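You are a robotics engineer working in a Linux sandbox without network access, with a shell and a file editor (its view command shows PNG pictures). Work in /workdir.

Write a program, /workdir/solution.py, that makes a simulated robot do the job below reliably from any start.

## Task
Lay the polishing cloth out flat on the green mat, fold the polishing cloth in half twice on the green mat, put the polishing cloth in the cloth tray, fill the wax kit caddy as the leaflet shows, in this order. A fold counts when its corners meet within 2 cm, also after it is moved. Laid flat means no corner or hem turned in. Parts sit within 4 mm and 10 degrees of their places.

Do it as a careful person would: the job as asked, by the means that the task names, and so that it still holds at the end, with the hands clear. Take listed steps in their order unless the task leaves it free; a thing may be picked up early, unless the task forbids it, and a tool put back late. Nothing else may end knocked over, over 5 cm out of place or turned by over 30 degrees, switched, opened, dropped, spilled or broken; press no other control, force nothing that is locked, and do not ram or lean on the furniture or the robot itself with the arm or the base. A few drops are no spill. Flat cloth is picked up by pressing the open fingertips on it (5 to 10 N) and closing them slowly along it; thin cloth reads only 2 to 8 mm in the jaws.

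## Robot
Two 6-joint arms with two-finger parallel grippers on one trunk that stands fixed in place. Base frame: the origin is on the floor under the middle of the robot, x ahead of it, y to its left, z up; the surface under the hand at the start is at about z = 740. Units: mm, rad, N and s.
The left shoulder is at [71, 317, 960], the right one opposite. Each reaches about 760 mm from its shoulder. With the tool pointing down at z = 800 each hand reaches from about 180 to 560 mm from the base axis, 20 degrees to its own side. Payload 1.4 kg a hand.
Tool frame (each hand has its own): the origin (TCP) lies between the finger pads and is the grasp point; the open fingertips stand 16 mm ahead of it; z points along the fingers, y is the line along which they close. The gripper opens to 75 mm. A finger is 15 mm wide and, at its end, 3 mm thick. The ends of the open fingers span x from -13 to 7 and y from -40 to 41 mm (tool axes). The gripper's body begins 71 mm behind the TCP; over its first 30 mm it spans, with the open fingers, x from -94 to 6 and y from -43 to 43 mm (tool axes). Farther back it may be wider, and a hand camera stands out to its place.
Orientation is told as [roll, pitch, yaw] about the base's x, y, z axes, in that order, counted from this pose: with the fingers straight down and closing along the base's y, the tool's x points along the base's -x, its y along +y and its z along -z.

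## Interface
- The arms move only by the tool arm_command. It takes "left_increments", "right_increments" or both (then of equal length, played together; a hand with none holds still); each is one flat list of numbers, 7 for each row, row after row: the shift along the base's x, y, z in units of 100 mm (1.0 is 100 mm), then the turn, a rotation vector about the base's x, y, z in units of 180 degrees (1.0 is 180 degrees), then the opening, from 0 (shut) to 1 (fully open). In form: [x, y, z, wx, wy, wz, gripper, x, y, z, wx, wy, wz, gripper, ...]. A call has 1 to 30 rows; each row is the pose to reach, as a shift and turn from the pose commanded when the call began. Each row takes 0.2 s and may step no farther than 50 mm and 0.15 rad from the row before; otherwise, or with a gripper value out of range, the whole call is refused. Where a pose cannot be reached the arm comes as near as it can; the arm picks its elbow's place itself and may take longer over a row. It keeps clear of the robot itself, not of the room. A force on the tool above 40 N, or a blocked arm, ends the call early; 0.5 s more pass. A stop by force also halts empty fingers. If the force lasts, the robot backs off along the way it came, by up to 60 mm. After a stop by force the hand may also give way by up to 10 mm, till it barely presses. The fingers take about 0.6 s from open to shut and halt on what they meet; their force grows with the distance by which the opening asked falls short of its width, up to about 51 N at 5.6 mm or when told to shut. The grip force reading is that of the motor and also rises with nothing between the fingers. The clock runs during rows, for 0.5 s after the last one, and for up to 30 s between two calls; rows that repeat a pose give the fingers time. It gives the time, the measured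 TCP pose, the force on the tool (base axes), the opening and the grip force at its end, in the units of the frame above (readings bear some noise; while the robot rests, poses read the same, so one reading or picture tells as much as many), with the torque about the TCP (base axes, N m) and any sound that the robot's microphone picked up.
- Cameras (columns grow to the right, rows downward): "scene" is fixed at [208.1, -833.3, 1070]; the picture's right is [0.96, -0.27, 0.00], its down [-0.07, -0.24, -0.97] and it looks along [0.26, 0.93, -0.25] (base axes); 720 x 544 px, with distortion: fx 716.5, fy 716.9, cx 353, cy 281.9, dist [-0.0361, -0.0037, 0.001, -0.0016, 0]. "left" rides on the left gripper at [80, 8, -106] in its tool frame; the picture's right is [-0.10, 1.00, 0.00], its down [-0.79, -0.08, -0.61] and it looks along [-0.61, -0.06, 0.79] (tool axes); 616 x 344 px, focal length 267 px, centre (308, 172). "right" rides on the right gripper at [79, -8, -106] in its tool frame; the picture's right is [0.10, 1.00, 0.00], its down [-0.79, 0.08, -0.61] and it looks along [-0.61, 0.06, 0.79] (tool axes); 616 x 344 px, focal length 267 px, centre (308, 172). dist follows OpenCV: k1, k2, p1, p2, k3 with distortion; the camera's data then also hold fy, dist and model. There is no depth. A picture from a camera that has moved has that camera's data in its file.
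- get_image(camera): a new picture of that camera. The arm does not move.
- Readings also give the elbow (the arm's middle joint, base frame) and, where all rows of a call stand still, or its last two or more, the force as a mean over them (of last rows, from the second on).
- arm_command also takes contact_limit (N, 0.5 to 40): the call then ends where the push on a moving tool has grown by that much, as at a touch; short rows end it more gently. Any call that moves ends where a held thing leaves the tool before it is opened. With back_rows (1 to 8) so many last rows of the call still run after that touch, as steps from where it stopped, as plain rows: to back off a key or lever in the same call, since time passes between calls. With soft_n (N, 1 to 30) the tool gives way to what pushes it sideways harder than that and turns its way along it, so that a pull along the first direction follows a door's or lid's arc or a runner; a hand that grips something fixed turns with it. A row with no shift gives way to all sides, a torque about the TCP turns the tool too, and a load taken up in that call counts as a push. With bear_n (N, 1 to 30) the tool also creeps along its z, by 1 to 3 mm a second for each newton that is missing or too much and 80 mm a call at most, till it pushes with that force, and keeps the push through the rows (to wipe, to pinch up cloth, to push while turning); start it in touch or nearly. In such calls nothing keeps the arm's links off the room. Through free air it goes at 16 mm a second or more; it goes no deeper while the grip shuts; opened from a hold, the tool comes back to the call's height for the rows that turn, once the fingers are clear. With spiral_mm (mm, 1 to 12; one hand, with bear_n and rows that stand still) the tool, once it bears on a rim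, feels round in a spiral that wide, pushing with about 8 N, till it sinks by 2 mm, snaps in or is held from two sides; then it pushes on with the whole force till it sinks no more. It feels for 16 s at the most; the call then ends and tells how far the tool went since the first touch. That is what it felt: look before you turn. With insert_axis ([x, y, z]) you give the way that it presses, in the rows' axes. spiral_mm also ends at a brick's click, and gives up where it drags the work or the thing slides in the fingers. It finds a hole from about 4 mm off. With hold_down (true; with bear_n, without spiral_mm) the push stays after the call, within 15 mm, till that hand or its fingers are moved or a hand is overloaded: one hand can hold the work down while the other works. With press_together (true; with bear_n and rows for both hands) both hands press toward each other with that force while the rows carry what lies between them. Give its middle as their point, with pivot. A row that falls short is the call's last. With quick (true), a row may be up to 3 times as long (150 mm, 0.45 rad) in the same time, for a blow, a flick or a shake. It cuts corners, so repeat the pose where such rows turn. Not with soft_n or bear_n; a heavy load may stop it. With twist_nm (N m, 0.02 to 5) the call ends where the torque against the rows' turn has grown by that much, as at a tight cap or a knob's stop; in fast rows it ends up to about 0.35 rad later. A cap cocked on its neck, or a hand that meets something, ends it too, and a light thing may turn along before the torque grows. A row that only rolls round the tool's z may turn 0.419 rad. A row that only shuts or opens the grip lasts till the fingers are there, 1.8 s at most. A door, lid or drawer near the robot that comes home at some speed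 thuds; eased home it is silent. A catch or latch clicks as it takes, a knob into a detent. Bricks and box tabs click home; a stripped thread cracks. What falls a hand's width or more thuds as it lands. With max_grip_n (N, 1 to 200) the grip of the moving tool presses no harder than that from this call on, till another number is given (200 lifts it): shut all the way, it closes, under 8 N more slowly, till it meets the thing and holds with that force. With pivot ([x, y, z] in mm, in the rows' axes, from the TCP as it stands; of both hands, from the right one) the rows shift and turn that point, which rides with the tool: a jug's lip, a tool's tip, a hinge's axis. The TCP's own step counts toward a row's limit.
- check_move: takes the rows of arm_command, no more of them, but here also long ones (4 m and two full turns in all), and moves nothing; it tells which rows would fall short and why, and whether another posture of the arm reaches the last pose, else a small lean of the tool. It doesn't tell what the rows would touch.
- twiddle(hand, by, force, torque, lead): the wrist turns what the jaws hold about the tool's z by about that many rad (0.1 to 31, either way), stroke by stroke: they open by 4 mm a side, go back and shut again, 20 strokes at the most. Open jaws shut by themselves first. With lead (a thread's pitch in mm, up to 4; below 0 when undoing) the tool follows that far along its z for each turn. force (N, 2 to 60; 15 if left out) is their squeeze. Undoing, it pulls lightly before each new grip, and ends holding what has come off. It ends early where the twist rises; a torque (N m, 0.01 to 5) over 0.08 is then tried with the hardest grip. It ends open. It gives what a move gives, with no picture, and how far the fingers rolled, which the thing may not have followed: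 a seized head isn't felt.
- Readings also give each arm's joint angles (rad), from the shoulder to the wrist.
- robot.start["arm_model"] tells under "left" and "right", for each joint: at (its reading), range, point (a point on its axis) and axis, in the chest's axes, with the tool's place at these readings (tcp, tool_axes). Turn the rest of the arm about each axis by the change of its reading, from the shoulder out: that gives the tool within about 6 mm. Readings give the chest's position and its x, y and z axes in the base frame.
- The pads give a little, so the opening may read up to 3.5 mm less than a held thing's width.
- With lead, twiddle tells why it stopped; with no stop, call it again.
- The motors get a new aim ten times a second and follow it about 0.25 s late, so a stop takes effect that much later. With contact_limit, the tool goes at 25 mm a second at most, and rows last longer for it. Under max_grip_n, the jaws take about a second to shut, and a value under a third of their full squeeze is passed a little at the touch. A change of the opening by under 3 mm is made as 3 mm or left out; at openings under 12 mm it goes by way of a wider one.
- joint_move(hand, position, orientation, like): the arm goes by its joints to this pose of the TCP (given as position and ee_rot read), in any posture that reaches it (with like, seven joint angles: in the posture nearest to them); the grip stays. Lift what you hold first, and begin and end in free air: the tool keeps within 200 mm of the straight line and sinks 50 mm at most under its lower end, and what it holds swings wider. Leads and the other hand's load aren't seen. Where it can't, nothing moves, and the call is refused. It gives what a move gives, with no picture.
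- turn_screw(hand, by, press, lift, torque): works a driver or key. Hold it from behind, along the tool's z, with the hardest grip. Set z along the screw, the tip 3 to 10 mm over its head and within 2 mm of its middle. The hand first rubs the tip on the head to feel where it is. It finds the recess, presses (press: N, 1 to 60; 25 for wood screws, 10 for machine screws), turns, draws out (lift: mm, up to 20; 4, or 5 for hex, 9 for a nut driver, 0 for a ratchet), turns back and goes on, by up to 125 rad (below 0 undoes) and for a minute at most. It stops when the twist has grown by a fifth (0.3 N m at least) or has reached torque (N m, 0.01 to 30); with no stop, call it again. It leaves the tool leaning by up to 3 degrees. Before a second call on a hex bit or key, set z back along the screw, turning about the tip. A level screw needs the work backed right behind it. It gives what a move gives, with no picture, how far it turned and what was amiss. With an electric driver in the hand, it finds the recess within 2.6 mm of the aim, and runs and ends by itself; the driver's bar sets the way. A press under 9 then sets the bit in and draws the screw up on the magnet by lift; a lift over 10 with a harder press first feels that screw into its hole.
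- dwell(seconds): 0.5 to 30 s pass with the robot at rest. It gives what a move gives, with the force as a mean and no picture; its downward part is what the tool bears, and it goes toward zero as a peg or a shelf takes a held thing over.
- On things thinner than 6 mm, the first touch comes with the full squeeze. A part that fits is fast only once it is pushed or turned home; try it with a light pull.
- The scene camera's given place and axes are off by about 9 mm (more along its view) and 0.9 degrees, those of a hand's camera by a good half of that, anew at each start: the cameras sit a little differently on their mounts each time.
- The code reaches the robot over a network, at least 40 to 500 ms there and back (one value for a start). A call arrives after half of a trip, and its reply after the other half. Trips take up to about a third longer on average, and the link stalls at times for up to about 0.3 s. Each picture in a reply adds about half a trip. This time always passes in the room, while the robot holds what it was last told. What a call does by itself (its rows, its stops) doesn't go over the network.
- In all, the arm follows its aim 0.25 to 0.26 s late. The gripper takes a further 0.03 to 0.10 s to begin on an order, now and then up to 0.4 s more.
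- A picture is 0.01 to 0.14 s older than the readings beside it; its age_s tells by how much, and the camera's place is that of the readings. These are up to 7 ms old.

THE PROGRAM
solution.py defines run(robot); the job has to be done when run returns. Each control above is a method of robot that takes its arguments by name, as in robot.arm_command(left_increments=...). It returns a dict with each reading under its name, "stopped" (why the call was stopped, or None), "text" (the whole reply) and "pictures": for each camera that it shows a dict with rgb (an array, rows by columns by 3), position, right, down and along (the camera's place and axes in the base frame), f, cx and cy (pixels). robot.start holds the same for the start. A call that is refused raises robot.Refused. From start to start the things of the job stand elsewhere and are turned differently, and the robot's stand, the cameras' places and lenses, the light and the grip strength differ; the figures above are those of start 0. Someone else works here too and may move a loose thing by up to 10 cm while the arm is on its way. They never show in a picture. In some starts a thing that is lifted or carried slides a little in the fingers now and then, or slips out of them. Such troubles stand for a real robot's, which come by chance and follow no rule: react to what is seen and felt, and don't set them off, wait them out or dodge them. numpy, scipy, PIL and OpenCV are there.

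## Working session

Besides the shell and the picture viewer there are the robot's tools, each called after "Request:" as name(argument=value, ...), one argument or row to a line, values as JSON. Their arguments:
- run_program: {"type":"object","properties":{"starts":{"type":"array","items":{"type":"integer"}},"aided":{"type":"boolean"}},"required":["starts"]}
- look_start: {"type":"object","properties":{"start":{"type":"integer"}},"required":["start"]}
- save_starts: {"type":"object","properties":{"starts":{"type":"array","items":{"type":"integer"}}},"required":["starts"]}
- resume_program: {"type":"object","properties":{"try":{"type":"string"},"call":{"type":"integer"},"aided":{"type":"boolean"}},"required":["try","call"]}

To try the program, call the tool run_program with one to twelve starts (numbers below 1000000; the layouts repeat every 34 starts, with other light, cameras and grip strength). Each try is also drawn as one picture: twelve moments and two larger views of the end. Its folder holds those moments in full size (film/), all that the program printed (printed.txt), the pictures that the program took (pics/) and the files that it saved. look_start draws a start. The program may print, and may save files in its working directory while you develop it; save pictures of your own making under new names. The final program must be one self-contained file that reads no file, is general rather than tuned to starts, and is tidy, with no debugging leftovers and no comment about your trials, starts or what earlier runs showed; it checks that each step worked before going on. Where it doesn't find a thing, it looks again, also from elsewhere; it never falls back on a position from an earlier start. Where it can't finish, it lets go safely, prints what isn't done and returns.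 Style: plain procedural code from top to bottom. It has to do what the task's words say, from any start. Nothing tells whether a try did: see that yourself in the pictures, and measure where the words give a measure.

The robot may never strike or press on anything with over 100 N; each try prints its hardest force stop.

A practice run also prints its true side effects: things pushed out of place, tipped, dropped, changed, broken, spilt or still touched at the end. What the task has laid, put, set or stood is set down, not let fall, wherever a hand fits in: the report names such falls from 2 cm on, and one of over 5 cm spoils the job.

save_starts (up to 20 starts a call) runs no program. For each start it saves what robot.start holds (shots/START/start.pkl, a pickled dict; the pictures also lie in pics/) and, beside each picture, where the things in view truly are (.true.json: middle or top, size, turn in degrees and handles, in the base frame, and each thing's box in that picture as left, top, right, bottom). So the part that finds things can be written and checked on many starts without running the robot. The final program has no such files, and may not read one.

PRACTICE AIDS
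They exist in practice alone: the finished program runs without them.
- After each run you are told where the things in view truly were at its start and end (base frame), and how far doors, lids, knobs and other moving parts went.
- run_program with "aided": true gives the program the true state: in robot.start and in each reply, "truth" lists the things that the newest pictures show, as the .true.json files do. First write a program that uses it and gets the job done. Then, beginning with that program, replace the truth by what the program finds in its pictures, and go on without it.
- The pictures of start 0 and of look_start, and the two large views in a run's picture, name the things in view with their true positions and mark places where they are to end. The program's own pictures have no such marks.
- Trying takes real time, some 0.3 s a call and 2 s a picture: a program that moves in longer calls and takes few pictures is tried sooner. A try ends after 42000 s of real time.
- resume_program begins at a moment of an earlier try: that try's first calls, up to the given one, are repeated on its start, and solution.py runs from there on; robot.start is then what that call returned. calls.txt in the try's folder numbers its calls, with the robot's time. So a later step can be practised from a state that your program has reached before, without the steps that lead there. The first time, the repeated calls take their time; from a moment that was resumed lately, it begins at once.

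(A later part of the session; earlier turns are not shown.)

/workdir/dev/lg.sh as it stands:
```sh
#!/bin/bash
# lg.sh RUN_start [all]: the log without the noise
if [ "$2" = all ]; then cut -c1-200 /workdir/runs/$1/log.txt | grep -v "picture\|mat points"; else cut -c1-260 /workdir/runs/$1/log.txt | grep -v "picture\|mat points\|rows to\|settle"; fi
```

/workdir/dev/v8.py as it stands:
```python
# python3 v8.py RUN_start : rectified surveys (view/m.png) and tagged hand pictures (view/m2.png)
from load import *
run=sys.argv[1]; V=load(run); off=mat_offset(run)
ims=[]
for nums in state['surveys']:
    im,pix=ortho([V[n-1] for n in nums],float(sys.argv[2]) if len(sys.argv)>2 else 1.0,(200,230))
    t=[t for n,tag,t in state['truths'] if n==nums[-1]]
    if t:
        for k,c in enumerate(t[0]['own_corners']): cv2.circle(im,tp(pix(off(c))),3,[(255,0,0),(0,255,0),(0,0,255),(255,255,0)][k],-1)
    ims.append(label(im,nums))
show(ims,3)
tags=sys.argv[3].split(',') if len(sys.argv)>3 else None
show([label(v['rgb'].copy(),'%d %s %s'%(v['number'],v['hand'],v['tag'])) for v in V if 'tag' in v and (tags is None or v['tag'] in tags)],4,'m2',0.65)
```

```bash
cd /workdir; dev/lg.sh 015_start3; grep "rows to" runs/015_start3/log.txt | tail -22 | cut -c1-260; cd dev; python3 v8.py 015_start3
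```

```text
 371.4     1 resume left [-0.1 -1.3 -0.  -1.   0.3 -0.6]
 371.4     1 resume right [ 0.  -0.5  1.4  0.5  0.7  0. ]
 371.4     1 pose left [297.7 304.6 762. ] 0.0 True
 387.2    39 TRUTH ironed [[148, 183, 1], [140, -165, 18], [-144, -174, 1], [-134, 161, 1]] open 0.99 top 18.0 sides [349. 285. 335. 283.] diag [461. 426.]
 391.1    47 TRUTH after [[148, 183, 1], [140, -165, 18], [-144, -174, 1], [-134, 161, 1]] open 0.99 top 18.0 sides [349. 285. 335. 283.] diag [461. 426.]
 391.1    47 pose right [536.9   4.9 762.9] 22.0 True
 407.5    86 TRUTH ironed [[149, 182, 1], [154, -174, 1], [-141, -178, 1], [-134, 161, 1]] open 1.0 top 7.0 sides [356. 295. 339. 284.] diag [462. 442.]
 411.6    98 TRUTH after [[149, 182, 1], [150, -172, 12], [-142, -178, 1], [-134, 161, 1]] open 1.0 top 12.0 sides [354. 292. 339. 284.] diag [463. 438.]
 415.1   102 pose left [431.7 302.  762. ] 0.0 True
 415.1   102 pose right [426.6  -6.  762. ] 0.0 True
 433.0   165   TEXT ['stopped in row 11 (left hand): the held thing left the tool; the commanded pose is now the measured one']
 435.8   204 TRUTH shut [[137, 182, 1], [134, -172, 11], [-122, -178, 1], [-122, 172, 1]] open 0.9 top 19.0 sides [354. 256. 350. 259.] diag [443. 429.]
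 441.7   231 RIDGE [2.2, 2.2]
 444.7   256 TRUTH hanging [[142, 179, 15], [167, -168, 25], [135, -175, 11], [133, 168, 19]] open 0.12 top 161.0 sides [348.  36. 343.  15.] diag [354. 338.]
 449.3   295 TRUTH held [[30, 180, 1], [23, -173, 13], [25, -180, 1], [13, 161, 5]] open 0.48 top 24.0 sides [353.  14. 341.  26.] diag [360. 334.]
 470.5   355 TRUTH survey [[31, 179, 1], [25, -172, 13], [25, -180, 1], [14, 160, 6]] open 0.51 top 14.0 sides [351.  14. 340.  26.] diag [359. 332.]
 470.5   355 strip 307.1257583776735 457.12575837767355 [380.9 146.1]
 470.5   355 pose left [311.6 146.1 762. ] 38.0 True
 470.5   355 pose right [450.1 142.3 762.5] 32.0 True
 479.6   370 PROBE 138.5165244603736 'every row is in reach'
 479.6   371 PROBE 128.5165244603736 'every row is in reach'
 479.6   372 PROBE 117.5165244603736 'every row is in reach'
 479.6   373 PROBE 108.5165244603736 'every row is in reach'
 479.6   373 PROBE 98.5165244603736 'every row is in reach'
 479.6   374 PROBE 83.5165244603736 'every row is in reach'
 486.1   382   TEXT ["left hand out of reach, approached as far as the arm can: row 1 (row 1: the arm would meet the robot's body; short by 4.0 mm and 0.0 rad)"]
 487.2   384   TEXT ["left hand out of reach, approached as far as the arm can: row 1 (row 1: the arm would meet the robot's body; short by 12.0 mm and 0.017 rad)"]
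 492.6   419 TRUTH shut [[29, 179, 2], [33, -162, 12], [25, -180, 1], [14, 162, 8]] open 0.51 top 21.0 sides [341.  23. 342.  23.] diag [359. 325.]
 498.7   432 RIDGE [0.0, 0.0]
 498.7   432 extra tilt left [0. 0. 0. 0. 0. 0. 0. 0.]
 498.7   432 extra tilt right [ 0.  0.  0.  0.  4.  8. 12. 14.]
 498.7   432 slack [np.float64(0.4433658138799187), np.float64(0.0052002405300359544)]
 501.3   437 TRUTH hanging [[28, 180, 3], [33, -162, 13], [25, -180, 1], [15, 162, 8]] open 0.51 top 21.0 sides [342.  23. 342.  23.] diag [360. 325.]
 501.3   440 extra tilt left [0. 0. 0. 0. 0. 0. 0. 0. 0. 0. 0. 0. 0. 0. 0.]
 501.3   440 extra tilt right [12.  8.  4.  0.  0.  0.  0.  0.  0.  0.  0.  0.  0.  0.  0.]
 501.3   440 slack [np.float64(0.6242591852208524), np.float64(0.007964448047292766)]
 507.0   450 TRUTH held [[28, 180, 3], [32, -163, 13], [25, -180, 1], [15, 162, 8]] open 0.5 top 16.0 sides [343.  22. 342.  23.] diag [360. 325.]
 510.7   464 extra tilt left [0. 0. 0. 0.]
 510.7   464 extra tilt right [0. 0. 0. 0.]
 510.7   464 slack [np.float64(0.6783091035179052), np.float64(0.5275162486548858)]
 530.2   499 TRUTH survey [[28, 180, 3], [31, -164, 13], [25, -180, 1], [15, 162, 8]] open 0.5 top 17.0 sides [344.  21. 342.  23.] diag [360. 326.]
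 484.9   379   right 3 rows to [450.1 142.3 812.4] off [ 1.1  7.5 12.8] F [-6.6, -6.4, -0.1] w 41.5  
 486.1   382   right 3 rows to [450.1 142.2 776.4] off [-5.3 -3.   6.2] F [8.2, 7.9, -0.1] w 41.5  [('left hand out of reach, approached as far as the arm can', "row 1 (row 1: the arm would meet the robot's body; short by 4.0 mm and 0.0 rad)")]
 486.1   382   left 3 rows to [311.6 146.2 776. ] off [-1.1  1.3 28. ] F [0.9, -0.4, 2.3] w 49.9  [('left hand out of reach, approached as far as the arm can', "row 1 (row 1: the arm would meet the robot's body; short by 4.0 mm and 0.0 rad)")]
 487.2   384   right 6 rows to [450.  142.2 760.4] off [-0.9 -1.2 23.6] F [6.3, 5.8, 0.3] w 41.5  [('left hand out of reach, approached as far as the arm can', "row 1 (row 1: the arm would meet the robot's body; short by 12.0 mm and 0.017 rad)")]
 487.2   384   left 6 rows to [311.6 146.2 760. ] off [-1.1  1.4 44. ] F [0.8, 1.0, 2.1] w 49.9  [('left hand out of reach, approached as far as the arm can', "row 1 (row 1: the arm would meet the robot's body; short by 12.0 mm and 0.017 rad)")]
 492.6   409   right 16 rows to [429.  142.2 760.4] off [12.9 26.2 -0.8] F [3.7, -0.5, 8.3] w 0.0  
 492.6   409   left 16 rows to [311.6 146.2 760. ] off [14.1 -3.   2.7] F [-4.0, 1.2, 14.9] w 0.0  
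 496.3   428   right 4 rows to [429.1 142.2 807.4] off [  1.5  21.6 -40.8] F [-7.4, -6.4, -1.0] w 0.0  
 496.3   428   left 4 rows to [311.6 146.2 807. ] off [  4.5   2.5 -10.3] F [0.1, -0.8, -2.1] w 0.0  
 501.3   436   right 8 rows to [429.  182.2 947.4] off [ 4.3  2.  17. ] F [-9.5, -9.4, -3.1] w 0.0  
 501.3   436   left 8 rows to [311.6 186.2 947. ] off [-0.5 -1.4 -1.3] F [-0.6, -1.6, -4.2] w 0.0  
 507.0   447   right 15 rows to [428.9 -32.9 774.3] off [-1.6  0.3 -4.9] F [5.1, 3.1, -1.9] w 0.0  
 507.0   447   left 15 rows to [311.6 -28.8 774. ] off [-0.4 -0.2  2.2] F [-2.4, 5.8, 1.3] w 0.0  
 510.7   464   right 3 rows to [428.9 -32.9 774.3] off [-2.9 -1.3 -6.4] F [3.9, 2.1, -1.3] w 30.1  
 510.7   464   left 3 rows to [311.6 -28.8 774. ] off [-0.2 -1.5  1.7] F [0.5, 3.3, 0.8] w 30.1  
 512.4   470   right 4 rows to [428.8 -32.9 844.3] off [-1.1 -1.  -5.1] F [-5.0, -1.4, -2.2] w 30.1  
 512.4   470   left 4 rows to [311.6 -28.8 844. ] off [ 0.4  1.2 -3.2] F [1.7, -1.5, -3.2] w 30.1  
 514.7   473   right 6 rows to [ 458.7 -152.9  894.2] off [-1.7  0.9 -3.9] F [5.0, 0.1, -2.4] w 30.1  
 519.7   480   right 20 rows to [ 218.8 -455.4 1051.1] off [0.7 0.7 0. ] F [3.7, -1.3, 3.1] w 30.1  
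 522.9   485   left 10 rows to [ 387.3  139.2 1006. ] off [-0.1  0.3  0.4] F [-7.6, 1.6, -3.2] w 74.7  
 526.8   491   left 11 rows to [375.9 180.9 968.1] off [ 0.3 -0.2  2.4] F [-5.1, 3.7, -2.3] w 74.7  
 530.2   495   left 9 rows to [312.2 116.9 953.2] off [-1.5  0.6 -3.3] F [5.8, -1.1, 0.5] w 74.7  
```

View /workdir/view/m2.png

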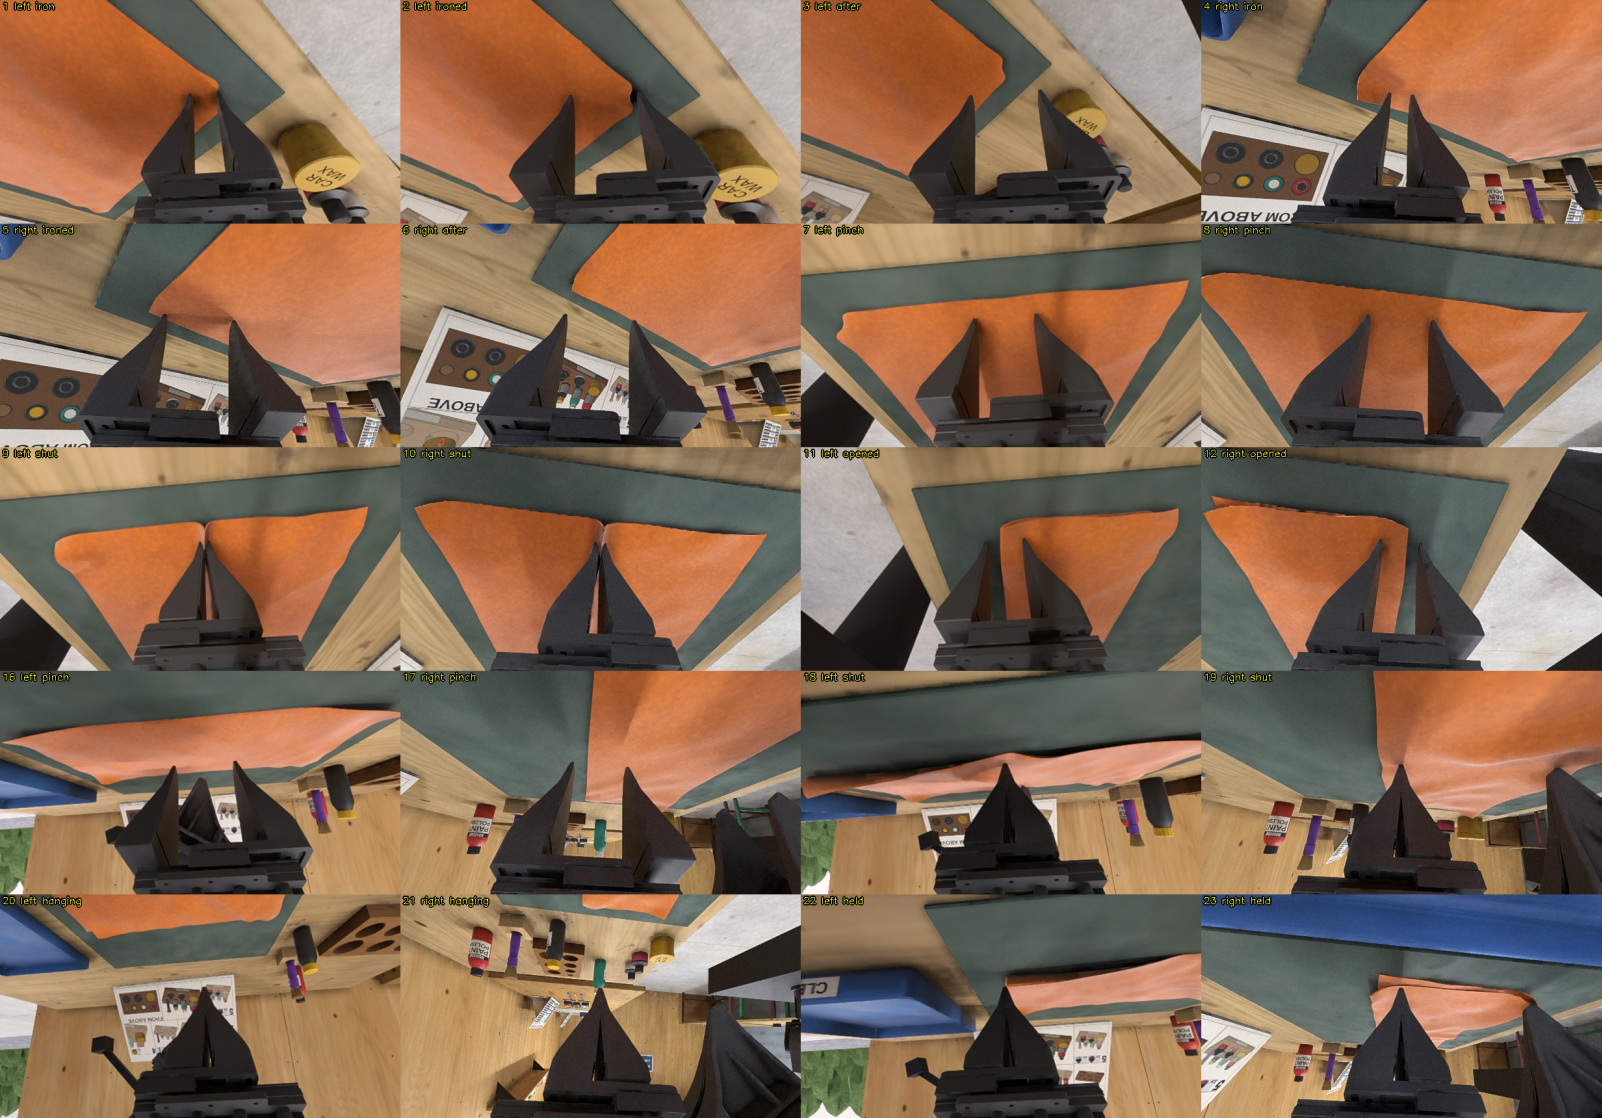

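View /workdir/view/m.png

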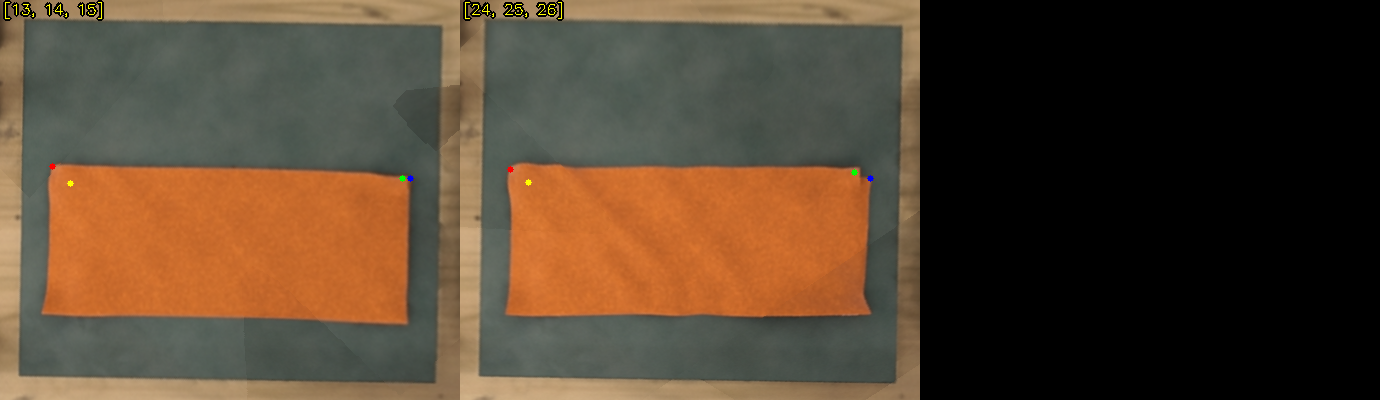

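```bash
cd /workdir; ls; ls src dev; wc -l src/*.py dev/e11.py
```

```text
__pycache__
dev
pics
runs
shots
solution.py
src
start0
view
dev:
build.py
cal1.py
cal2.py
cal3.py
e1.py
e10.py
e11.py
e2.py
e3.py
e4.py
e5.py
e6.py
e7.py
e8.py
e9.py
fake.py
fric.py
kin.py
lg.sh
lib0.py
lib1.py
load.py
mk.sh
mkresume.py
mont.py
old_p5_run008.py
sumlog.sh
summary.py
summary2.py
t1.py
t2.py
t3.py
t4.py
t5.py
tips.py
v1.py
v2.py
v3.py
v4.py
v5.py
v6.py
v7.py
v8.py

src:
p1_model.py
p2_motion.py
p3_sight.py
p4_cloth_sight.py
p5_cloth.py
p6_fold.py
x_dev.py
x_layouts.py
x_resume.py
   243 src/p1_model.py
   299 src/p2_motion.py
   333 src/p3_sight.py
    72 src/p4_cloth_sight.py
   235 src/p5_cloth.py
    93 src/p6_fold.py
    47 src/x_dev.py
     3 src/x_layouts.py
    15 src/x_resume.py
   145 dev/e11.py
  1485 total
```

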